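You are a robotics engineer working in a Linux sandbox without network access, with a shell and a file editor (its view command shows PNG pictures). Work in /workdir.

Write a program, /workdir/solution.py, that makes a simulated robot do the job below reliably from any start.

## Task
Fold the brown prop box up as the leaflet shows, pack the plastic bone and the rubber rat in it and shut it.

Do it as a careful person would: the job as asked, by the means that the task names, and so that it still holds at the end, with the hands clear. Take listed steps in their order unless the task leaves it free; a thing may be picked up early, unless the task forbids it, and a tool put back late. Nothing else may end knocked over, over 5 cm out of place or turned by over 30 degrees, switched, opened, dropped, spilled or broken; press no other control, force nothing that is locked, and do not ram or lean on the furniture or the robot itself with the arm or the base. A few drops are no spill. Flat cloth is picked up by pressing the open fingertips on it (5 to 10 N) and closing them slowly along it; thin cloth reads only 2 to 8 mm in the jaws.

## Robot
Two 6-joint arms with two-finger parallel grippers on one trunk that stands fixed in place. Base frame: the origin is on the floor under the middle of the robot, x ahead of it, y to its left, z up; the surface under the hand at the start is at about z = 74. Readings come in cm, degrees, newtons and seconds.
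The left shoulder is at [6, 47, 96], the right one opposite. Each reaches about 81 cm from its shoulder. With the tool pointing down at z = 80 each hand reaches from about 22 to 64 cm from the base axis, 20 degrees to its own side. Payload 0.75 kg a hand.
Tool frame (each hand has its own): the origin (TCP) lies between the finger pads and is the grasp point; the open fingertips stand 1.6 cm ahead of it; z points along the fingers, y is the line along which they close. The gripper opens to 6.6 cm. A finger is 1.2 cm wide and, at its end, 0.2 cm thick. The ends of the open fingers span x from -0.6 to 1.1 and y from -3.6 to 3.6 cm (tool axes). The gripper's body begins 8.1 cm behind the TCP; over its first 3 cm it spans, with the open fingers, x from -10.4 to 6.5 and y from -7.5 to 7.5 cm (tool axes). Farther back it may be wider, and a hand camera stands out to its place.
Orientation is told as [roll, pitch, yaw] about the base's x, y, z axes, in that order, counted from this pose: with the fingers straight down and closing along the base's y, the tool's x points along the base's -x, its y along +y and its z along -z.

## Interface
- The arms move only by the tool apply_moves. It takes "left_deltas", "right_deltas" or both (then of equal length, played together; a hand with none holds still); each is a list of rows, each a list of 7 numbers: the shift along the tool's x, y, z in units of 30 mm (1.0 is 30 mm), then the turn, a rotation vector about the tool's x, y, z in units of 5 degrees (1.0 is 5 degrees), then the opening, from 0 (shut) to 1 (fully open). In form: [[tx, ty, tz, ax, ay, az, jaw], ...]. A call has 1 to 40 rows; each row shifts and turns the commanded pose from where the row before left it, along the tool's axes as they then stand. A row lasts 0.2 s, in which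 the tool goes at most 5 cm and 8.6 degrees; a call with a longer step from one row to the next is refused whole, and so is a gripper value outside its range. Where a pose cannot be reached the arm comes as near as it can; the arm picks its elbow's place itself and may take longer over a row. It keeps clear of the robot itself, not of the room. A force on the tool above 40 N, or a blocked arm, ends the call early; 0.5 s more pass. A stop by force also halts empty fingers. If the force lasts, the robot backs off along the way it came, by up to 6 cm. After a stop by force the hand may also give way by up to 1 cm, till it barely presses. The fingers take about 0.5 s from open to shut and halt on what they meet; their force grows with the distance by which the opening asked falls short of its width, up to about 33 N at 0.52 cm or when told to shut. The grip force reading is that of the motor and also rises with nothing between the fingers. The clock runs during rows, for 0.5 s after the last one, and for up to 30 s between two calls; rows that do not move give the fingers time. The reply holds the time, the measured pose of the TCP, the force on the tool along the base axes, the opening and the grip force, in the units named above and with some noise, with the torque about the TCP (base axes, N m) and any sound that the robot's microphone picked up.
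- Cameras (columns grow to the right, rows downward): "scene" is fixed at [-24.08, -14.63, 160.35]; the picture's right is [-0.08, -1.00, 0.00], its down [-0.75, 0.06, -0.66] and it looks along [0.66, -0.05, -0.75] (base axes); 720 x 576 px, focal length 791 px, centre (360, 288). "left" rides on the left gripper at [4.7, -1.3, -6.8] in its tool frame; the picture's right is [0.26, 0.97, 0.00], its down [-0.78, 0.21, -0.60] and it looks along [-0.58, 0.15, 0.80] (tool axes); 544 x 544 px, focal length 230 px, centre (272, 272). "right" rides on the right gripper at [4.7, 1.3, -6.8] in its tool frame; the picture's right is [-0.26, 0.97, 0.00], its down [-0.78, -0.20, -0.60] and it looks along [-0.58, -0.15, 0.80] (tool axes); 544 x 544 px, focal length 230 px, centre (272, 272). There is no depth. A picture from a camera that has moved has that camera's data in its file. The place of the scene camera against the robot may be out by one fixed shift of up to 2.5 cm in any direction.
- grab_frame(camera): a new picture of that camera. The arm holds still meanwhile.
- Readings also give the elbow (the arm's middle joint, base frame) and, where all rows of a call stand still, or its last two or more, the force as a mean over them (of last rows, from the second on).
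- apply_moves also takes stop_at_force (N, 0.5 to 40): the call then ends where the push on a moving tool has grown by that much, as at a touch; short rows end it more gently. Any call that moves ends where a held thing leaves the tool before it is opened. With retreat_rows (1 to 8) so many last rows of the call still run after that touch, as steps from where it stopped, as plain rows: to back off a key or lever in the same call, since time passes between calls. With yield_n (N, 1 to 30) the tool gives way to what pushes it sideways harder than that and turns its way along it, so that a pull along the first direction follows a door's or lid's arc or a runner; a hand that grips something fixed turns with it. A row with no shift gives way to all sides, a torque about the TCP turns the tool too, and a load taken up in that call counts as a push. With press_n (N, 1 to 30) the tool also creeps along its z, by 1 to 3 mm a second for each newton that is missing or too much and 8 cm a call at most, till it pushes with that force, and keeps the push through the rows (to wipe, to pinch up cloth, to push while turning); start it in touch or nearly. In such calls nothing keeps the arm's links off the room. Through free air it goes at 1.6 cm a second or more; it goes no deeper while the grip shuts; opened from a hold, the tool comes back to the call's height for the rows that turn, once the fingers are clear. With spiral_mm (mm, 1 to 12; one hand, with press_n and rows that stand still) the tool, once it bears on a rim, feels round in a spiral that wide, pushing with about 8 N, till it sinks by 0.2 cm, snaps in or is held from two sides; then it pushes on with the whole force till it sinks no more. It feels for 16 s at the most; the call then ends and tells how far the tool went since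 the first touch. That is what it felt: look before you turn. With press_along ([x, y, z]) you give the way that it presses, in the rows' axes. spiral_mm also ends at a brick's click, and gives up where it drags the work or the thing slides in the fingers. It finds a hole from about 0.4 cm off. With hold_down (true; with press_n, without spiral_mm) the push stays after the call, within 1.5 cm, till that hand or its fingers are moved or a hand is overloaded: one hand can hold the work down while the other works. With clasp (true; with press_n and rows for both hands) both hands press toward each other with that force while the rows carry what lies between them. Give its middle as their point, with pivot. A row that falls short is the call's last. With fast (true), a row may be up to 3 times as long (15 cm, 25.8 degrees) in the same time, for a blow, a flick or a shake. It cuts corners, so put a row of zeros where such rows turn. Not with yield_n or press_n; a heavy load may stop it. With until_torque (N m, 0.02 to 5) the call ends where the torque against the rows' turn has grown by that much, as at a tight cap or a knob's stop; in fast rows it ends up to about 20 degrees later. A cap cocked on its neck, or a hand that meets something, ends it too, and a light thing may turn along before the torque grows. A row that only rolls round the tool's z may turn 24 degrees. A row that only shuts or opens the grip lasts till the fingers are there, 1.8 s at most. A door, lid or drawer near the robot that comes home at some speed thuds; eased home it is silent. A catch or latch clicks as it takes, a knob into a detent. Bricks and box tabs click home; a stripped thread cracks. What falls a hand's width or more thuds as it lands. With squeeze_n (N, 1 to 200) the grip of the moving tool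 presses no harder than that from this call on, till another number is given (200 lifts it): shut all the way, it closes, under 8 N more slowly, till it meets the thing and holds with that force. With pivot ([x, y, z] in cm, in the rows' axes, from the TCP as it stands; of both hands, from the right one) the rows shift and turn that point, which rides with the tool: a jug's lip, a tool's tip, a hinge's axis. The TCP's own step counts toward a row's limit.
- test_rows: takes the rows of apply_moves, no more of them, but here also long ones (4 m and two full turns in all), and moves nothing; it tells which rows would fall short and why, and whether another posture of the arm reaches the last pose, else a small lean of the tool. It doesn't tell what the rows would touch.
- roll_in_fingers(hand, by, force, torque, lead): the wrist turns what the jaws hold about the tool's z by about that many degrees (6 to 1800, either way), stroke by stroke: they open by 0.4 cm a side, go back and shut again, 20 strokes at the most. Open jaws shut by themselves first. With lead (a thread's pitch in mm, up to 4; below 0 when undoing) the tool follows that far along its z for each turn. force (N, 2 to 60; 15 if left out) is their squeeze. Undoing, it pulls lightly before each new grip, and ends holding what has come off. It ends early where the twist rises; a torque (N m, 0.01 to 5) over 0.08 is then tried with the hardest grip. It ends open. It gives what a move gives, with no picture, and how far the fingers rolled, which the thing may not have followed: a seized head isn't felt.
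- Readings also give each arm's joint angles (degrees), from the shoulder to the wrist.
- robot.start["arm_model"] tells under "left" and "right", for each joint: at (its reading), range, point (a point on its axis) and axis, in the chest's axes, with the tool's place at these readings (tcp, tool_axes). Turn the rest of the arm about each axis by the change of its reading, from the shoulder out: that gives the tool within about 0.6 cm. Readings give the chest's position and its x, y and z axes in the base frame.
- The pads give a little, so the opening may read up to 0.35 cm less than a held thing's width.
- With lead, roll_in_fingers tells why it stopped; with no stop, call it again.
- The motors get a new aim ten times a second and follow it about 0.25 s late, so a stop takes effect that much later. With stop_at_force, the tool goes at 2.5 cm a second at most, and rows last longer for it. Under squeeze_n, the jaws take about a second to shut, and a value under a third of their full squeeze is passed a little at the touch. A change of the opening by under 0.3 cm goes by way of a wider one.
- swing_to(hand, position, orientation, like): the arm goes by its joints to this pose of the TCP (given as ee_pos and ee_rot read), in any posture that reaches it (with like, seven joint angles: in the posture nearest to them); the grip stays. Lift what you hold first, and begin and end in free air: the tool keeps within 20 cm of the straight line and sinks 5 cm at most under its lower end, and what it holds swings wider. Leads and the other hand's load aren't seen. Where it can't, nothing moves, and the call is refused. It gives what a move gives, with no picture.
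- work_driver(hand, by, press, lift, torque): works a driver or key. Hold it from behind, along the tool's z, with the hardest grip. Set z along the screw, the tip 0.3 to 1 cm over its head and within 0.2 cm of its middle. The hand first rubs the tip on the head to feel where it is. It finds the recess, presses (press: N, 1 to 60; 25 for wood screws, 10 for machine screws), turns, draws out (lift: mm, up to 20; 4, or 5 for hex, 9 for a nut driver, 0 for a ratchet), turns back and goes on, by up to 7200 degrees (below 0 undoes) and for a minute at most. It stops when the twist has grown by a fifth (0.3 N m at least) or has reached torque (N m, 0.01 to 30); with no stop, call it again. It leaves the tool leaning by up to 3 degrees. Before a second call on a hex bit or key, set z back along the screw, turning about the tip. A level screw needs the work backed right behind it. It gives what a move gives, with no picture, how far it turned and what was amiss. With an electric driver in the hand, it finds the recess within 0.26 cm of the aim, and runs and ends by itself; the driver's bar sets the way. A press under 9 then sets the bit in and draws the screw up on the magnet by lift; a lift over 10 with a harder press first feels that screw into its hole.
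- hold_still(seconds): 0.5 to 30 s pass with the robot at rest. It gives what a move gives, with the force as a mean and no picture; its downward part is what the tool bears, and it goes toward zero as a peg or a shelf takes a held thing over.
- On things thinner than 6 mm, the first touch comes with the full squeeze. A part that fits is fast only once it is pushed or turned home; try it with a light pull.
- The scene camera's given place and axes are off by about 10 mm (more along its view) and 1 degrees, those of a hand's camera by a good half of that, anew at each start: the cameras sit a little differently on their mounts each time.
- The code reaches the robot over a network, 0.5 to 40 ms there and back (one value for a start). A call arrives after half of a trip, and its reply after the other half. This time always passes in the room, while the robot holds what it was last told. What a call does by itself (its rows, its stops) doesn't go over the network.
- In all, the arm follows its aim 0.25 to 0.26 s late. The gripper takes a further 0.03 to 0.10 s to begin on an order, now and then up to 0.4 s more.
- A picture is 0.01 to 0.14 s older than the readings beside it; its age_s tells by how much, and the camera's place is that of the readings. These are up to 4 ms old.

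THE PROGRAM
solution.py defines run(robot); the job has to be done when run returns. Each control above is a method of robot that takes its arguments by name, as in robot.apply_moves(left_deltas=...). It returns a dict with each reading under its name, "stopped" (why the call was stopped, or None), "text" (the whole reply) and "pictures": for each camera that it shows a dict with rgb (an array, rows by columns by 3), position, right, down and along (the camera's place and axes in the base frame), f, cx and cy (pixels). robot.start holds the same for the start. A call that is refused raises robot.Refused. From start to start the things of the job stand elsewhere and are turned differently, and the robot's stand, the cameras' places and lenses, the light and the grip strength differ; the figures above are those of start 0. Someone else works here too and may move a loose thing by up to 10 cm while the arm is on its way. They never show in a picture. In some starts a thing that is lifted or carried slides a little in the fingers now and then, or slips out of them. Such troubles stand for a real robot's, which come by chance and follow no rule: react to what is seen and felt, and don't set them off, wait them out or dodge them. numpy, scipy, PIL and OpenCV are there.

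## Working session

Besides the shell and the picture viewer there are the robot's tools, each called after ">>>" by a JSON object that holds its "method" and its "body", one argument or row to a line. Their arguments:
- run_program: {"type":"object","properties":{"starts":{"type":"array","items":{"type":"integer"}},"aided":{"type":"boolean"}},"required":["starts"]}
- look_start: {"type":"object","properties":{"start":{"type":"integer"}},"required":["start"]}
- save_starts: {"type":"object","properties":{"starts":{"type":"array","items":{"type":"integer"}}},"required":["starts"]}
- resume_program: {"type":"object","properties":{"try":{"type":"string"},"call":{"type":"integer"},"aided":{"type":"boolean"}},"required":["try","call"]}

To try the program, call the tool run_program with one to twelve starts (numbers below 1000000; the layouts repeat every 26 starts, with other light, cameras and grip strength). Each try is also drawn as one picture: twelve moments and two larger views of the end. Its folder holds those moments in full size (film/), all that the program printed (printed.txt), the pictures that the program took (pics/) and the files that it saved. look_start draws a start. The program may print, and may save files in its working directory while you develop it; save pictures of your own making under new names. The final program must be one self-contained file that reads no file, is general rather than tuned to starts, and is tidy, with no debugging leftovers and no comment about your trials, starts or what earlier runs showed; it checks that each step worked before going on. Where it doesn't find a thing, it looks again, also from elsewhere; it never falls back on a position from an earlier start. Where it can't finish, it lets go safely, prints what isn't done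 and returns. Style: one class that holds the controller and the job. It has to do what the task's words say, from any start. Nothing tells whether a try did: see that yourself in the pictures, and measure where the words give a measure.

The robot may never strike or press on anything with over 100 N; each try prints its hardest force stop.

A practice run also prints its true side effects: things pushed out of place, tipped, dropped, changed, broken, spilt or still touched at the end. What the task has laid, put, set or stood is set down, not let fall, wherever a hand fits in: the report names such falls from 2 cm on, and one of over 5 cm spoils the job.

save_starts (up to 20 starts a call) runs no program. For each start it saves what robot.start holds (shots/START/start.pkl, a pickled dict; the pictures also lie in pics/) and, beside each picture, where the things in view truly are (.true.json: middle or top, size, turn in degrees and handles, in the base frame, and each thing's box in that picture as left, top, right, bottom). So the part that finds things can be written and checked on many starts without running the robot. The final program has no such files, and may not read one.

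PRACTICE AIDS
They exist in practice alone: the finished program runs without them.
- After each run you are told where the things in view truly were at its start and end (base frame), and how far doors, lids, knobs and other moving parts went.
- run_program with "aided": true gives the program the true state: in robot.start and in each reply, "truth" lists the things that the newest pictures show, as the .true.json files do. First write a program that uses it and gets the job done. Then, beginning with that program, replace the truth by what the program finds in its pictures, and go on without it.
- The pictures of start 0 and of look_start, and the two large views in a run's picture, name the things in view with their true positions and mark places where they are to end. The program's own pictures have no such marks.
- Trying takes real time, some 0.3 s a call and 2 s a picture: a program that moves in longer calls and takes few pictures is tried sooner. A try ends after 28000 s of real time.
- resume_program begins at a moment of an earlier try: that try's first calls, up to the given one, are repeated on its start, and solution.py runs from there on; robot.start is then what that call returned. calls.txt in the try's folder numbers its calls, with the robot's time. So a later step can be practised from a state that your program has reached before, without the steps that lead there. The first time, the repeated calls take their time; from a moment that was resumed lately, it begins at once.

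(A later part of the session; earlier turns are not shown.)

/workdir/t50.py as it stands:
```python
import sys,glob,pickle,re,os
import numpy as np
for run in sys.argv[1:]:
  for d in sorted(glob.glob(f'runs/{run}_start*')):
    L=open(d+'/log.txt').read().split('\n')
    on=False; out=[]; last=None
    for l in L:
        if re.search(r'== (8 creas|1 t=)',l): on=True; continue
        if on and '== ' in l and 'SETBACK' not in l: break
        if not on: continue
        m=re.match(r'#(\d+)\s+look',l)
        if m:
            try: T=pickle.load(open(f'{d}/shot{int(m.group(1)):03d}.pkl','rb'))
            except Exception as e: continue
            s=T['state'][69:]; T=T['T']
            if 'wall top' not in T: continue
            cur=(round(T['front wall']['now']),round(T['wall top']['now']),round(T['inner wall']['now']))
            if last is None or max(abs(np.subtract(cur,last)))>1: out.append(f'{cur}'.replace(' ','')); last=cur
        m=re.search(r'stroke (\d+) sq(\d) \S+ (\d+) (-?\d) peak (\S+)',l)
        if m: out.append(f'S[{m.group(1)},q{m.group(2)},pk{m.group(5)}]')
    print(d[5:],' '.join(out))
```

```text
truly, at the end (base frame, cm): brown prop box middle [39.1, -23.9, 74.2], turned 169.0 degrees; plastic bone middle [59.3, -44.5, 75.2], turned 61.0 degrees; brown prop box inside top [39.1, -24.1, 74.3], turned 169.0 degrees; rubber rat middle [52.8, 6.9, 75.3], turned -127.0 degrees; brown prop box inner wall middle [41.9, -9.5, 77.1], turned to 14.8 degrees (shut 90.0, open 0.0); brown prop box front wall middle [41.2, -13.0, 74.1], turned to 0.0 degrees (shut 90.0, open 0.0); brown prop box wall top middle [41.7, -10.4, 74.5], turned to 58.5 degrees (shut 90.0, open 0.0); brown prop box right front ear middle [30.8, -10.8, 74.2], turned to 0.2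 degrees (shut 90.0, open 0.0); brown prop box left front ear middle [51.6, -14.9, 74.2], turned to 0.3 degrees (shut 90.0, open 0.0); brown prop box right side middle [28.7, -21.8, 74.2], turned to 0.2 degrees (shut 90.0, open 0.0); brown prop box left side middle [49.5, -25.9, 74.2], turned to 0.2 degrees (shut 90.0, open 0.0); brown prop box back wall middle [36.9, -34.8, 74.2], turned to -0.2 degrees (shut 90.0, open 0.0); brown prop box right back ear middle [26.6, -32.7, 74.2], turned to 0.2 degrees (shut 90.0, open 0.0); brown prop box left back ear middle [47.4, -36.8, 74.2], turned to 0.2 degrees (shut 90.0, open 0.0); brown prop box lid middle [34.9, -45.2, 74.1], turned to 0.1 degrees (shut 90.0, open 0.0); brown prop box right lid wing middle [25.4, -43.7, 74.2], turned to 0.0 degrees (shut 90.0, open 0.0)
truly, parts that move: brown prop box right back ear turns from 90 (shut) to 0 (open) degrees: 0 at the start, 0 to 0.2 on the way, 0.2 at the end; brown prop box back wall turns from 90 (shut) to 0 (open) degrees: -0 at the start, -0.4 to -0 on the way, -0.2 at the end; brown prop box right side turns from 90 (shut) to 0 (open) degrees: 0 at the start, 0 to 0.3 on the way, 0.2 at the end; brown prop box right lid wing turns from 90 (shut) to 0 (open) degrees: 0 at the start, 0 to 0.1 on the way, 0 at the end; brown prop box lid turns from 90 (shut) to 0 (open) degrees: 0 at the start, 0 to 0.2 on the way, 0.1 at the end; brown prop box left back ear turns from 90 (shut) to 0 (open) degrees: 0 at the start, 0 to 0.2 on the way, 0.2 at the end; brown prop box left side turns from 90 (shut) to 0 (open) degrees: 0 at the start, 0 to 0.2 on the way, 0.2 at the end; brown prop box left lid wing turns from 90 (shut) to 0 (open) degrees: 0 at the start, 0 to 0.1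 on the way, 0.1 at the end

start 21: the program ran to its end; ended at 182 s after 90 calls; force stops 0; side effects: none; picture: runs/080_start21/film.png
truly, at the start (base frame, cm): brown prop box middle [45.7, -9.1, 74.1], turned 172.0 degrees; plastic bone middle [41.8, 19.8, 75.2], turned -161.0 degrees; brown prop box inside top [45.7, -9.3, 74.3], turned 172.0 degrees; rubber rat middle [60.6, 15.4, 75.3], turned 10.0 degrees; brown prop box right side middle [35.2, -7.7, 74.1], turned to 0.0 degrees (shut 90.0, open 0.0); brown prop box right back ear middle [33.7, -18.7, 74.1], turned to 0.0 degrees (shut 90.0, open 0.0); brown prop box inner wall middle [47.9, 7.4, 74.1], turned to 0.0 degrees (shut 90.0, open 0.0); brown prop box wall top middle [47.5, 4.7, 74.1], turned to -0.0 degrees (shut 90.0, open 0.0); brown prop box right front ear middle [36.7, 3.5, 74.1], turned to -0.0 degrees (shut 90.0, open 0.0); brown prop box back wall middle [44.2, -20.1, 74.1], turned to -0.0 degrees (shut 90.0, open 0.0); brown prop box front wall middle [47.2, 1.9, 74.1], turned to -0.0 degrees (shut 90.0, open 0.0); brown prop box right lid wing middle [33.2, -29.7, 74.1], turned to 0.0 degrees (shut 90.0, open 0.0); brown prop box lid middle [42.8, -30.6, 74.1], turned to 0.0 degrees (shut 90.0, open 0.0); brown prop box left side middle [56.2, -10.5, 74.1], turned to 0.0 degrees (shut 90.0, open 0.0); brown prop box left back ear middle [54.7, -21.5, 74.1], turned to 0.0 degrees (shut 90.0, open 0.0); brown prop box left front ear middle [57.7, 0.6, 74.1], turned to -0.0 degrees (shut 90.0, open 0.0)
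truly, at the end (base frame, cm): brown prop box middle [37.9, -21.6, 74.2], turned 173.0 degrees; plastic bone middle [41.8, 19.8, 75.2], turned -161.0 degrees; brown prop box inside top [37.9, -21.8, 74.3], turned 173.0 degrees; rubber rat middle [60.6, 15.4, 75.3], turned 10.0 degrees; brown prop box inner wall middle [39.7, -7.1, 77.1], turned to 7.7 degrees (shut 90.0, open 0.0); brown prop box front wall middle [39.3, -10.6, 74.1], turned to 0.0 degrees (shut 90.0, open 0.0); brown prop box wall top middle [39.6, -8.0, 74.5], turned to 63.7 degrees (shut 90.0, open 0.0); brown prop box right front ear middle [28.8, -9.1, 74.2], turned to 0.2 degrees (shut 90.0, open 0.0); brown prop box left front ear middle [49.8, -11.8, 74.2], turned to 0.2 degrees (shut 90.0, open 0.0); brown prop box right side middle [27.4, -20.3, 74.2], turned to 0.2 degrees (shut 90.0, open 0.0); brown prop box left side middle [48.4, -22.9, 74.2], turned to 0.1 degrees (shut 90.0, open 0.0); brown prop box back wall middle [36.5, -32.7, 74.2], turned to -0.1 degrees (shut 90.0, open 0.0); brown prop box right back ear middle [26.0, -31.3, 74.2], turned to 0.1 degrees (shut 90.0, open 0.0); brown prop box left back ear middle [47.1, -33.9, 74.2], turned to 0.1 degrees (shut 90.0, open 0.0); brown prop box lid middle [35.2, -43.2, 74.1], turned to 0.1 degrees (shut 90.0, open 0.0); leaflet middle [72.6, -23.9, 87.3], turned -97.0 degrees
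truly, parts that move: brown prop box right side turns from 90 (shut) to 0 (open) degrees: 0 at the start, 0 to 0.2 on the way, 0.2 at the end; brown prop box right back ear turns from 90 (shut) to 0 (open) degrees: 0 at the start, 0 to 0.1 on the way, 0.1 at the end; brown prop box inner wall turns from 90 (shut) to 0 (open) degrees: 0 at the start, 0 to 19.6 on the way, 7.7 at the end; brown prop box wall top turns from 90 (shut) to 0 (open) degrees: -0 at the start, -0 to 111.6 on the way, 63.7 at the end; brown prop box right front ear turns from 90 (shut) to 0 (open) degrees: -0 at the start, -0 to 0.2 on the way, 0.2 at the end; brown prop box back wall turns from 90 (shut) to 0 (open) degrees: -0 at the start, -0.4 to 0.1 on the way, -0.1 at the end; brown prop box front wall turns from 90 (shut) to 0 (open) degrees: -0 at the start, -0.5 to 0.2 on the way, 0 at the end; brown prop box right lid wing turns from 90 (shut) to 0 (open) degrees: 0 at the start, 0 to 0.1 on the way, 0.1 at the end

start 51: the program ran to its end; ended at 182 s after 90 calls; force stops 0; side effects: none; picture: runs/080_start51/film.png
truly, at the start (base frame, cm): brown prop box middle [44.2, -6.5, 74.1], turned 179.0 degrees; plastic bone middle [34.6, 13.5, 75.2], turned -138.0 degrees; brown prop box inside top [44.2, -6.6, 74.3], turned 179.0 degrees; rubber rat middle [63.7, 10.3, 75.3], turned -69.0 degrees; brown prop box inner wall middle [44.6, 10.2, 74.1], turned to 0.0 degrees (shut 90.0, open 0.0); brown prop box wall top middle [44.6, 7.4, 74.1], turned to -0.0 degrees (shut 90.0, open 0.0); brown prop box right front ear middle [33.9, 5.0, 74.1], turned to -0.0 degrees (shut 90.0, open 0.0); brown prop box front wall middle [44.5, 4.7, 74.1], turned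 to -0.0 degrees (shut 90.0, open 0.0); brown prop box right back ear middle [33.4, -17.3, 74.1], turned to 0.0 degrees (shut 90.0, open 0.0); brown prop box right side middle [33.6, -6.2, 74.1], turned to 0.0 degrees (shut 90.0, open 0.0); brown prop box back wall middle [44.0, -17.6, 74.1], turned to -0.0 degrees (shut 90.0, open 0.0); brown prop box right lid wing middle [34.1, -28.3, 74.1], turned to 0.0 degrees (shut 90.0, open 0.0); brown prop box left front ear middle [55.1, 4.5, 74.1], turned to -0.0 degrees (shut 90.0, open 0.0); brown prop box lid middle [43.7, -28.2, 74.1], turned to 0.0 degrees (shut 90.0, open 0.0); brown prop box left back ear middle [54.6, -17.8, 74.1], turned to 0.0 degrees (shut 90.0, open 0.0); brown prop box left side middle [54.8, -6.7, 74.1], turned to 0.0 degrees (shut 90.0, open 0.0)
truly, at the end (base frame, cm): brown prop box middle [40.8, -21.9, 74.2], turned 179.0 degrees; plastic bone middle [34.6, 13.5, 75.2], turned -138.0 degrees; brown prop box inside top [40.8, -22.1, 74.3], turned 179.0 degrees; rubber rat middle [63.7, 10.3, 75.3], turned -69.0 degrees; brown prop box inner wall middle [41.1, -7.1, 77.0], turned to 4.2 degrees (shut 90.0, open 0.0); brown prop box front wall middle [41.0, -10.8, 74.1], turned to 0.0 degrees (shut 90.0, open 0.0); brown prop box wall top middle [41.1, -8.2, 74.5], turned to 63.7 degrees (shut 90.0, open 0.0); brown prop box right front ear middle [30.4, -10.5, 74.2], turned to 0.2 degrees (shut 90.0, open 0.0); brown prop box left front ear middle [51.6, -10.9, 74.2], turned to 0.2 degrees (shut 90.0, open 0.0); brown prop box right side middle [30.2, -21.7, 74.2], turned to 0.2 degrees (shut 90.0, open 0.0); brown prop box left side middle [51.4, -22.1, 74.2], turned to 0.1 degrees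 (shut 90.0, open 0.0); brown prop box back wall middle [40.6, -33.0, 74.2], turned to -0.1 degrees (shut 90.0, open 0.0); brown prop box right back ear middle [30.0, -32.8, 74.2], turned to 0.1 degrees (shut 90.0, open 0.0); brown prop box left back ear middle [51.2, -33.2, 74.2], turned to 0.1 degrees (shut 90.0, open 0.0); brown prop box lid middle [40.4, -43.6, 74.1], turned to 0.1 degrees (shut 90.0, open 0.0); brown prop box right lid wing middle [30.8, -43.8, 74.2], turned to 0.1 degrees (shut 90.0, open 0.0)
truly, parts that move: brown prop box inner wall turns from 90 (shut) to 0 (open) degrees: 0 at the start, 0 to 15.3 on the way, 4.2 at the end; brown prop box wall top turns from 90 (shut) to 0 (open) degrees: -0 at the start, -0 to 111.6 on the way, 63.7 at the end; brown prop box right front ear turns from 90 (shut) to 0 (open) degrees: -0 at the start, -0 to 0.2 on the way, 0.2 at the end; brown prop box front wall turns from 90 (shut) to 0 (open) degrees: -0 at the start, -1 to 0.2 on the way, 0 at the end; brown prop box right back ear turns from 90 (shut) to 0 (open) degrees: 0 at the start, 0 to 0.1 on the way, 0.1 at the end; brown prop box right side turns from 90 (shut) to 0 (open) degrees: 0 at the start, 0 to 0.2 on the way, 0.2 at the end; brown prop box back wall turns from 90 (shut) to 0 (open) degrees: -0 at the start, -0.3 to 0.1 on the way, -0.1 at the end; brown prop box right lid wing turns from 90 (shut) to 0 (open) degrees: 0 at the start, 0 to 0.1 on the way, 0.1 at the end

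start 29: the program ran to its end; ended at 257 s after 121 calls; force stops 0; side effects: none; picture: runs/080_start29/film.png
truly, at the start (base frame, cm): brown prop box middle [39.6, -5.0, 74.1], turned -152.0 degrees; plastic bone middle [38.1, 21.3, 75.2], turned -166.0 degrees; brown prop box inside top [39.7, -5.1, 74.3], turned -152.0 degrees; rubber rat middle [64.3, 22.2, 75.3], turned 94.0 degrees; brown prop box inner wall middle [31.8, 9.8, 74.1], turned to 0.0 degrees (shut 90.0, open 0.0); brown prop box left front ear middle [43.7, 9.9, 74.1], turned to -0.0 degrees (shut 90.0, open 0.0); brown prop box wall top middle [33.1, 7.3, 74.1], turned to -0.0 degrees (shut 90.0, open 0.0); brown prop box front wall middle [34.4, 4.9, 74.1], turned to -0.0 degrees (shut 90.0, open 0.0); brown prop box right side middle [30.2, -9.9, 74.1], turned to 0.0 degrees (shut 90.0, open 0.0); brown prop box right front ear middle [25.0, 0.0, 74.1], turned to -0.0 degrees (shut 90.0, open 0.0); brown prop box right back ear middle [35.4, -19.7, 74.1], turned to 0.0 degrees (shut 90.0, open 0.0); brown prop box back wall middle [44.8, -14.8, 74.1], turned to -0.0 degrees (shut 90.0, open 0.0); brown prop box left side middle [49.0, 0.0, 74.1], turned to 0.0 degrees (shut 90.0, open 0.0); brown prop box right lid wing middle [41.4, -29.0, 74.1], turned to 0.0 degrees (shut 90.0, open 0.0); brown prop box left back ear middle [54.1, -9.8, 74.1], turned to 0.0 degrees (shut 90.0, open 0.0); brown prop box lid middle [49.7, -24.2, 74.1], turned to 0.0 degrees (shut 90.0, open 0.0)
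truly, at the end (base frame, cm): brown prop box middle [41.3, -7.3, 74.2], turned -160.0 degrees; plastic bone middle [44.6, 21.8, 75.2], turned 121.0 degrees; brown prop box inside top [41.4, -7.4, 74.3], turned -160.0 degrees; rubber rat middle [64.3, 22.2, 75.3], turned 94.0 degrees; brown prop box inner wall middle [36.2, 6.7, 76.9], turned to 10.9 degrees (shut 90.0, open 0.0); brown prop box front wall middle [37.5, 3.2, 74.1], turned to 0.0 degrees (shut 90.0, open 0.0); brown prop box wall top middle [36.6, 5.7, 74.4], turned to 56.1 degrees (shut 90.0, open 0.0); brown prop box left front ear middle [47.4, 6.9, 74.2], turned to 0.1 degrees (shut 90.0, open 0.0); brown prop box right front ear middle [27.5, -0.4, 74.2], turned to 0.1 degrees (shut 90.0, open 0.0); brown prop box left side middle [51.3, -3.6, 74.2], turned to 0.4 degrees (shut 90.0, open 0.0); brown prop box right side middle [31.4, -10.9, 74.2], turned to 0.4 degrees (shut 90.0, open 0.0); brown prop box back wall middle [45.2, -17.7, 74.2], turned to -0.1 degrees (shut 90.0, open 0.0); brown prop box left back ear middle [55.1, -14.0, 74.2], turned to 0.3 degrees (shut 90.0, open 0.0); brown prop box right back ear middle [35.2, -21.3, 74.2], turned to 0.3 degrees (shut 90.0, open 0.0); brown prop box lid middle [48.8, -27.7, 74.1], turned to 0.1 degrees (shut 90.0, open 0.0); brown prop box left lid wing middle [57.9, -24.7, 74.2], turned to 0.3 degrees (shut 90.0, open 0.0)
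truly, parts that move: brown prop box inner wall turns from 90 (shut) to 0 (open) degrees: 0 at the start, 0 to 25.1 on the way, 10.9 at the end; brown prop box left front ear turns from 90 (shut) to 0 (open) degrees: -0 at the start, -0 to 0.1 on the way, 0.1 at the end; brown prop box wall top turns from 90 (shut) to 0 (open) degrees: -0 at the start, -0 to 99.2 on the way, 56.1 at the end; brown prop box front wall turns from 90 (shut) to 0 (open) degrees: -0 at the start, -0.3 to 1.5 on the way, 0 at the end; brown prop box right side turns from 90 (shut) to 0 (open) degrees: 0 at the start, 0 to 0.4 on the way, 0.4 at the end; brown prop box right front ear turns from 90 (shut) to 0 (open) degrees: -0 at the start, -0 to 0.1 on the way, 0.1 at the end; brown prop box right back ear turns from 90 (shut) to 0 (open) degrees: 0 at the start, 0 to 0.3 on the way, 0.3 at the end; brown prop box back wall turns from 90 (shut) to 0 (open) degrees: -0 at the start, -0.2 to -0 on the way, -0.1 at the end

start 13: the program ran to its end; ended at 227 s after 113 calls; force stops 1, the hardest at 40 N; side effects: none; picture: runs/080_start13/film.png
truly, at the start (base frame, cm): brown prop box middle [39.9, -13.9, 74.1], turned -157.0 degrees; plastic bone middle [30.4, 12.8, 75.2], turned -125.0 degrees; brown prop box inside top [39.9, -14.0, 74.3], turned -157.0 degrees; rubber rat middle [55.3, 12.1, 75.3], turned 160.0 degrees; brown prop box inner wall middle [33.4, 1.5, 74.1], turned to 0.0 degrees (shut 90.0, open 0.0); brown prop box right side middle [30.1, -18.0, 74.1], turned to 0.0 degrees (shut 90.0, open 0.0); brown prop box wall top middle [34.5, -1.0, 74.1], turned to -0.0 degrees (shut 90.0, open 0.0); brown prop box right front ear middle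 [25.7, -7.6, 74.1], turned to -0.0 degrees (shut 90.0, open 0.0); brown prop box front wall middle [35.6, -3.6, 74.1], turned to -0.0 degrees (shut 90.0, open 0.0); brown prop box left front ear middle [45.3, 0.6, 74.1], turned to -0.0 degrees (shut 90.0, open 0.0); brown prop box right back ear middle [34.4, -28.2, 74.1], turned to 0.0 degrees (shut 90.0, open 0.0); brown prop box back wall middle [44.2, -24.2, 74.1], turned to -0.0 degrees (shut 90.0, open 0.0); brown prop box left side middle [49.7, -9.8, 74.1], turned to 0.0 degrees (shut 90.0, open 0.0); brown prop box left back ear middle [53.9, -20.0, 74.1], turned to 0.0 degrees (shut 90.0, open 0.0); brown prop box right lid wing middle [39.5, -37.9, 74.1], turned to 0.0 degrees (shut 90.0, open 0.0); brown prop box lid middle [48.2, -33.9, 74.1], turned to 0.0 degrees (shut 90.0, open 0.0)
truly, at the end (base frame, cm): brown prop box middle [47.4, -25.4, 74.2], turned -161.0 degrees; plastic bone middle [30.4, 12.8, 75.2], turned -125.0 degrees; brown prop box inside top [47.5, -25.6, 74.3], turned -161.0 degrees; rubber rat middle [55.3, 12.1, 75.3], turned 160.0 degrees; brown prop box inner wall middle [42.5, -11.0, 76.8], turned to 9.8 degrees (shut 90.0, open 0.0); brown prop box front wall middle [43.9, -14.9, 74.1], turned to 0.0 degrees (shut 90.0, open 0.0); brown prop box wall top middle [43.0, -12.4, 74.4], turned to 49.7 degrees (shut 90.0, open 0.0); brown prop box right front ear middle [33.8, -18.2, 74.2], turned to 0.1 degrees (shut 90.0, open 0.0); brown prop box left front ear middle [53.9, -11.4, 74.2], turned to 0.1 degrees (shut 90.0, open 0.0); brown prop box right side middle [37.4, -28.8, 74.2], turned to 0.3 degrees (shut 90.0, open 0.0); brown prop box left side middle [57.5, -22.0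, 74.2], turned to 0.4 degrees (shut 90.0, open 0.0); brown prop box back wall middle [51.0, -36.0, 74.2], turned to -0.1 degrees (shut 90.0, open 0.0); brown prop box right back ear middle [40.9, -39.3, 74.2], turned to 0.3 degrees (shut 90.0, open 0.0); brown prop box left back ear middle [61.0, -32.5, 74.2], turned to 0.3 degrees (shut 90.0, open 0.0); leaflet middle [76.0, -16.5, 87.3], turned -84.0 degrees; brown prop box lid middle [54.4, -46.0, 74.1], turned to 0.1 degrees (shut 90.0, open 0.0)
truly, parts that move: brown prop box inner wall turns from 90 (shut) to 0 (open) degrees: 0 at the start, 0 to 22.4 on the way, 9.8 at the end; brown prop box right side turns from 90 (shut) to 0 (open) degrees: 0 at the start, 0 to 0.3 on the way, 0.3 at the end; brown prop box wall top turns from 90 (shut) to 0 (open) degrees: -0 at the start, -0 to 88.5 on the way, 49.7 at the end; brown prop box right front ear turns from 90 (shut) to 0 (open) degrees: -0 at the start, -0 to 0.1 on the way, 0.1 at the end; brown prop box front wall turns from 90 (shut) to 0 (open) degrees: -0 at the start, -0.3 to 0.1 on the way, 0 at the end; brown prop box left front ear turns from 90 (shut) to 0 (open) degrees: -0 at the start, -0 to 0.1 on the way, 0.1 at the end; brown prop box right back ear turns from 90 (shut) to 0 (open) degrees: 0 at the start, 0 to 0.3 on the way, 0.3 at the end; brown prop box back wall turns from 90 (shut) to 0 (open) degrees: -0 at the start, -0.4 to 0.1 on the way, -0.1 at the end

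start 23: the program ran to its end; ended at 190 s after 91 calls; force stops 0; side effects: none; picture: runs/080_start23/film.png
truly, at the start (base frame, cm): brown prop box middle [48.2, -10.2, 74.1], turned 178.0 degrees; plastic bone middle [47.1, 19.0, 75.2], turned -141.0 degrees; brown prop box inside top [48.2, -10.4, 74.3], turned 178.0 degrees; rubber rat middle [69.1, 20.7, 75.3], turned 20.0 degrees; brown prop box right side middle [37.6, -9.8, 74.1], turned to 0.0 degrees (shut 90.0, open 0.0); brown prop box right back ear middle [37.1, -20.8, 74.1], turned to 0.0 degrees (shut 90.0, open 0.0); brown prop box right front ear middle [38.1, 1.5, 74.1], turned to -0.0 degrees (shut 90.0, open 0.0); brown prop box back wall middle [47.7, -21.3, 74.1], turned to -0.0 degrees (shut 90.0, open 0.0); brown prop box right lid wing middle [37.6, -31.8, 74.1], turned to 0.0 degrees (shut 90.0, open 0.0); brown prop box front wall middle [48.6, 0.9, 74.1], turned to -0.0 degrees (shut 90.0, open 0.0); brown prop box lid middle [47.2, -31.9, 74.1], turned to 0.0 degrees (shut 90.0, open 0.0); brown prop box wall top middle [48.8, 3.7, 74.1], turned to -0.0 degrees (shut 90.0, open 0.0); brown prop box inner wall middle [48.9, 6.4, 74.1], turned to 0.0 degrees (shut 90.0, open 0.0); brown prop box left side middle [58.8, -10.7, 74.1], turned to 0.0 degrees (shut 90.0, open 0.0); brown prop box left back ear middle [58.3, -21.7, 74.1], turned to 0.0 degrees (shut 90.0, open 0.0); brown prop box left front ear middle [59.2, 0.5, 74.1], turned to -0.0 degrees (shut 90.0, open 0.0)
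truly, at the end (base frame, cm): brown prop box middle [41.1, -21.2, 74.2], turned 179.0 degrees; plastic bone middle [47.1, 19.0, 75.2], turned -141.0 degrees; brown prop box inside top [41.1, -21.3, 74.3], turned 179.0 degrees; rubber rat middle [69.1, 20.7, 75.3], turned 20.0 degrees; brown prop box inner wall middle [41.3, -6.4, 77.0], turned to 4.8 degrees (shut 90.0, open 0.0); brown prop box front wall middle [41.2, -10.0, 74.1], turned to 0.0 degrees (shut 90.0, open 0.0); brown prop box wall top middle [41.3, -7.5, 74.5], turned to 64.2 degrees (shut 90.0, open 0.0); brown prop box right front ear middle [30.6, -9.8, 74.2], turned to 0.2 degrees (shut 90.0, open 0.0); brown prop box left front ear middle [51.8, -10.0, 74.2], turned to 0.2 degrees (shut 90.0, open 0.0); brown prop box right side middle [30.5, -21.0, 74.2], turned to 0.2 degrees (shut 90.0, open 0.0); brown prop box left side middle [51.7, -21.3, 74.2], turned to 0.3 degrees (shut 90.0, open 0.0); brown prop box back wall middle [41.0, -32.3, 74.2], turned to -0.1 degrees (shut 90.0, open 0.0); brown prop box right back ear middle [30.4, -32.1, 74.2], turned to 0.1 degrees (shut 90.0, open 0.0); brown prop box left back ear middle [51.6, -32.4, 74.2], turned to 0.2 degrees (shut 90.0, open 0.0); brown prop box lid middle [40.8, -42.9, 74.1], turned to 0.1 degrees (shut 90.0, open 0.0); brown prop box right lid wing middle [31.2, -43.1, 74.2], turned to 0.1 degrees (shut 90.0, open 0.0)
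truly, parts that move: brown prop box right side turns from 90 (shut) to 0 (open) degrees: 0 at the start, 0 to 0.2 on the way, 0.2 at the end; brown prop box right back ear turns from 90 (shut) to 0 (open) degrees: 0 at the start, 0 to 0.1 on the way, 0.1 at the end; brown prop box right front ear turns from 90 (shut) to 0 (open) degrees: -0 at the start, -0 to 0.2 on the way, 0.2 at the end; brown prop box back wall turns from 90 (shut) to 0 (open) degrees: -0 at the start, -0.3 to 0.1 on the way, -0.1 at the end; brown prop box right lid wing turns from 90 (shut) to 0 (open) degrees: 0 at the start, 0 to 0.1 on the way, 0.1 at the end; brown prop box front wall turns from 90 (shut) to 0 (open) degrees: -0 at the start, -0.7 to 0.2 on the way, 0 at the end; brown prop box lid turns from 90 (shut) to 0 (open) degrees: 0 at the start, -0.1 to 0.1 on the way, 0.1 at the end; brown prop box wall top turns from 90 (shut) to 0 (open) degrees: -0 at the start, -0 to 112.5 on the way, 64.2 at the end

start 31: the program ran to its end; ended at 191 s after 97 calls; force stops 0; side effects: none; picture: runs/080_start31/film.png
truly, at the start (base frame, cm): brown prop box middle [38.4, -9.1, 74.1], turned 166.0 degrees; plastic bone middle [41.1, 16.5, 75.2], turned 2.0 degrees; brown prop box inside top [38.3, -9.2, 74.3], turned 166.0 degrees; rubber rat middle [59.1, 7.3, 75.3], turned 78.0 degrees; brown prop box inner wall middle [42.4, 7.1, 74.1], turned to 0.0 degrees (shut 90.0, open 0.0); brown prop box wall top middle [41.7, 4.5, 74.1], turned to -0.0 degrees (shut 90.0, open 0.0); brown prop box right front ear middle [30.8, 4.4, 74.1], turned to -0.0 degrees (shut 90.0, open 0.0); brown prop box front wall middle [41.0, 1.7, 74.1], turned to -0.0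 degrees (shut 90.0, open 0.0); brown prop box left front ear middle [51.3, -0.7, 74.1], turned to -0.0 degrees (shut 90.0, open 0.0); brown prop box back wall middle [35.7, -19.9, 74.1], turned to -0.0 degrees (shut 90.0, open 0.0); brown prop box right back ear middle [25.4, -17.3, 74.1], turned to 0.0 degrees (shut 90.0, open 0.0); brown prop box right side middle [28.0, -6.5, 74.1], turned to 0.0 degrees (shut 90.0, open 0.0); brown prop box lid middle [33.1, -30.1, 74.1], turned to 0.0 degrees (shut 90.0, open 0.0); brown prop box right lid wing middle [23.7, -28.1, 74.1], turned to 0.0 degrees (shut 90.0, open 0.0); brown prop box left back ear middle [46.0, -22.3, 74.1], turned to 0.0 degrees (shut 90.0, open 0.0); brown prop box left side middle [48.7, -11.6, 74.1], turned to 0.0 degrees (shut 90.0, open 0.0)
truly, at the end (base frame, cm): brown prop box middle [34.9, -24.6, 74.2], turned 174.0 degrees; plastic bone middle [41.1, 16.5, 75.2], turned 2.0 degrees; brown prop box inside top [34.9, -24.8, 74.3], turned 174.0 degrees; rubber rat middle [59.1, 7.3, 75.3], turned 78.0 degrees; brown prop box inner wall middle [36.6, -9.8, 76.9], turned to 4.6 degrees (shut 90.0, open 0.0); brown prop box front wall middle [36.2, -13.6, 74.1], turned to 0.0 degrees (shut 90.0, open 0.0); brown prop box wall top middle [36.5, -11.0, 74.5], turned to 60.7 degrees (shut 90.0, open 0.0); brown prop box right front ear middle [25.7, -12.2, 74.2], turned to 0.2 degrees (shut 90.0, open 0.0); brown prop box left front ear middle [46.7, -14.6, 74.2], turned to 0.2 degrees (shut 90.0, open 0.0); brown prop box right side middle [24.4, -23.4, 74.2], turned to 0.2 degrees (shut 90.0, open 0.0); brown prop box left side middle [45.5, -25.8, 74.2], turned to 0.3 degrees (shut 90.0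, open 0.0); brown prop box back wall middle [33.7, -35.7, 74.2], turned to -0.2 degrees (shut 90.0, open 0.0); brown prop box right back ear middle [23.2, -34.4, 74.2], turned to 0.2 degrees (shut 90.0, open 0.0); brown prop box left back ear middle [44.2, -36.8, 74.2], turned to 0.2 degrees (shut 90.0, open 0.0); brown prop box lid middle [32.5, -46.2, 74.1], turned to 0.1 degrees (shut 90.0, open 0.0); brown prop box right lid wing middle [22.9, -45.4, 74.2], turned to 0.0 degrees (shut 90.0, open 0.0)
truly, parts that move: brown prop box inner wall turns from 90 (shut) to 0 (open) degrees: 0 at the start, 0 to 15.7 on the way, 4.6 at the end; brown prop box wall top turns from 90 (shut) to 0 (open) degrees: -0 at the start, -0 to 106.7 on the way, 60.7 at the end; brown prop box right front ear turns from 90 (shut) to 0 (open) degrees: -0 at the start, -0 to 0.2 on the way, 0.2 at the end; brown prop box front wall turns from 90 (shut) to 0 (open) degrees: -0 at the start, -0.1 to 0.2 on the way, 0 at the end; brown prop box left front ear turns from 90 (shut) to 0 (open) degrees: -0 at the start, -0 to 0.2 on the way, 0.2 at the end; brown prop box back wall turns from 90 (shut) to 0 (open) degrees: -0 at the start, -0.3 to 0.1 on the way, -0.2 at the end; brown prop box right back ear turns from 90 (shut) to 0 (open) degrees: 0 at the start, 0 to 0.2 on the way, 0.2 at the end; brown prop box right side turns from 90 (shut) to 0 (open) degrees: 0 at the start, 0 to 0.2 on the way, 0.2 at the end
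```

```bash
cd /workdir; python3 t50.py 080; for d in runs/080_start{13,29,6,36}; do echo $d; grep -E '^#[0-9]+ +(l \(|!)' $d/log.txt | tail -8 | sed -E 's/ r\([^)]*\)//; s/ j[0-9.]+ w[0-9.]+//; s/^#[0-9]+ +l//' | cut -c1-100; done
```

```text
080_start13 (0,0,0) S[0,q9,pk30] (0,0,7) (0,50,10)
080_start2 (0,0,0) S[0,q1,pk33] (0,0,8) S[7,q2,pk38] (0,1,15) (0,55,17)
080_start21 (0,0,0) S[0,q9,pk32] (0,1,5) (0,64,8)
080_start23 (0,0,0) S[0,q9,pk31] (-1,3,2) (0,64,5)
080_start29 (0,0,0) S[0,q9,pk30] (0,0,8) (0,56,11)
080_start31 (0,0,0) S[0,q9,pk32] (0,5,2) (0,61,5)
080_start36 (0,0,0) S[0,q1,pk33] (0,1,6) S[5,q2,pk37] (0,1,12) (0,59,14)
080_start40 (0,0,0) S[0,q1,pk32] (0,1,6) S[5,q2,pk36] (0,1,12) (0,54,14)
080_start48 (0,0,0) S[0,q1,pk32] (0,0,6) S[6,q2,pk37] (-1,-1,11) (0,58,16)
080_start51 (0,0,0) S[0,q9,pk32] (-1,5,2) (0,64,4)
080_start6 (0,0,0) S[0,q1,pk31] (0,0,7) S[6,q2,pk36] (0,0,14) (0,52,16)
080_start62 (0,0,0) S[0,q1,pk32] (0,0,6) S[5,q2,pk37] (0,0,12) (0,58,15)
runs/080_start13
 (-2.9,19.3,1.0) e(0.1,0.2,-0.1) F(-3,12,12) iw=7 B(-0.2,-0.4,-0.6)
 (-3.0,16.1,3.0) e(0.0,0.0,0.1) F(3,-5,-12) wt=15 iw=22 B(-0.1,-0.3,-0.6)
 (-2.9,14.3,0.9) e(0.1,0.3,-0.2) F(-4,20,14) wt=12 B(-0.1,-0.5,0.4)
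 (-3.1,13.8,1.7) e(-0.1,0.5,-1.8) F(7,-16,-25) iw=19 B(-0.1,-0.5,0.4)
 (-2.9,11.9,3.0) e(0.1,0.8,-1.8) F(-5,26,11) wt=87 iw=11 B(0.6,-0.8,1.4)
#106   ! stopped in row 4 (left): F at 40 N  (-3.1,12.6,3.9)
 (-3.0,18.8,10.1) e(0.0,0.0,0.8) F(0,1,-9) wt=50 B(0.7,-0.9,2.4)
runs/080_start29
 (-3.1,19.1,1.0) e(-0.1,0.0,-0.1) F(-3,12,8) iw=8 B(1.0,-0.2,0.6)
 (-3.0,16.0,3.1) e(0.0,-0.1,0.2) F(1,7,-12) wt=14 iw=24 B(1.0,-0.2,0.6)
 (-2.9,14.3,1.0) e(0.1,0.3,-0.1) F(-3,15,13) wt=10 iw=21 B(1.0,-0.2,0.6)
 (-3.0,13.5,2.8) e(0.0,0.3,-0.6) F(6,-8,-15) wt=33 B(1.0,-0.2,0.6)
 (-3.2,11.3,4.4) e(-0.2,0.2,-0.4) F(-3,16,6) wt=96 B(1.0,-0.2,0.6)
 (-3.0,18.8,9.4) e(0.0,0.0,0.1) F(2,3,-9) wt=56 iw=11 B(1.0,-0.2,0.6)
runs/080_start6
 (-2.4,19.4,1.0) e(0.6,0.3,-0.1) F(-9,18,14) iw=14 B(-0.8,-0.1,-0.3)
 (-2.5,16.1,3.2) e(0.5,-0.1,0.2) F(-1,4,-11) wt=11 iw=29 B(-0.8,-0.1,-0.3)
 (-2.4,14.4,1.0) e(0.6,0.4,-0.1) F(-11,23,15) wt=7 iw=25 B(-0.8,-0.1,-0.3)
 (-2.6,13.7,2.0) e(0.4,0.5,-1.5) F(16,-19,-21) wt=12 iw=28 B(-0.8,-0.1,-0.3)
 (-2.5,11.9,3.2) e(0.5,0.8,-1.6) F(-9,29,8) wt=91 iw=16 B(-0.4,-0.3,0.7)
 (-2.7,18.7,9.5) e(0.3,-0.1,0.3) F(-2,3,-8) wt=52 B(-0.3,-0.3,1.7)
runs/080_start36
 (-2.4,16.1,3.5) e(0.6,-0.1,0.6) F(1,2,-12) wt=14 iw=28 B(-0.6,-0.1,0.5)
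 (-2.3,14.7,1.1) e(0.7,0.7,0.0) F(-15,21,13) wt=8 iw=21 B(-0.6,-0.1,0.5)
#116   ! stopped in row 8 (left): F at 40 N  (-3.1,13.7,1.7)
#118   ! stopped in row 3 (left): F at 40 N  (-3.2,13.8,1.8)
 (-3.1,13.7,2.1) e(-0.1,0.5,-1.4) F(8,-1,-20) wt=14 iw=24 B(-0.5,0.0,0.5)
#122   ! stopped in row 3 (left): F at 40 N  (-3.2,13.5,2.3)
 (-3.5,10.6,4.8) e(-0.5,-0.4,0.0) F(-17,22,7) wt=102 B(-0.2,-0.2,1.5)
 (-2.9,18.7,9.9) e(0.1,-0.1,0.6) F(10,-8,-8) wt=59 iw=14 B(-0.2,-0.2,1.5)
```

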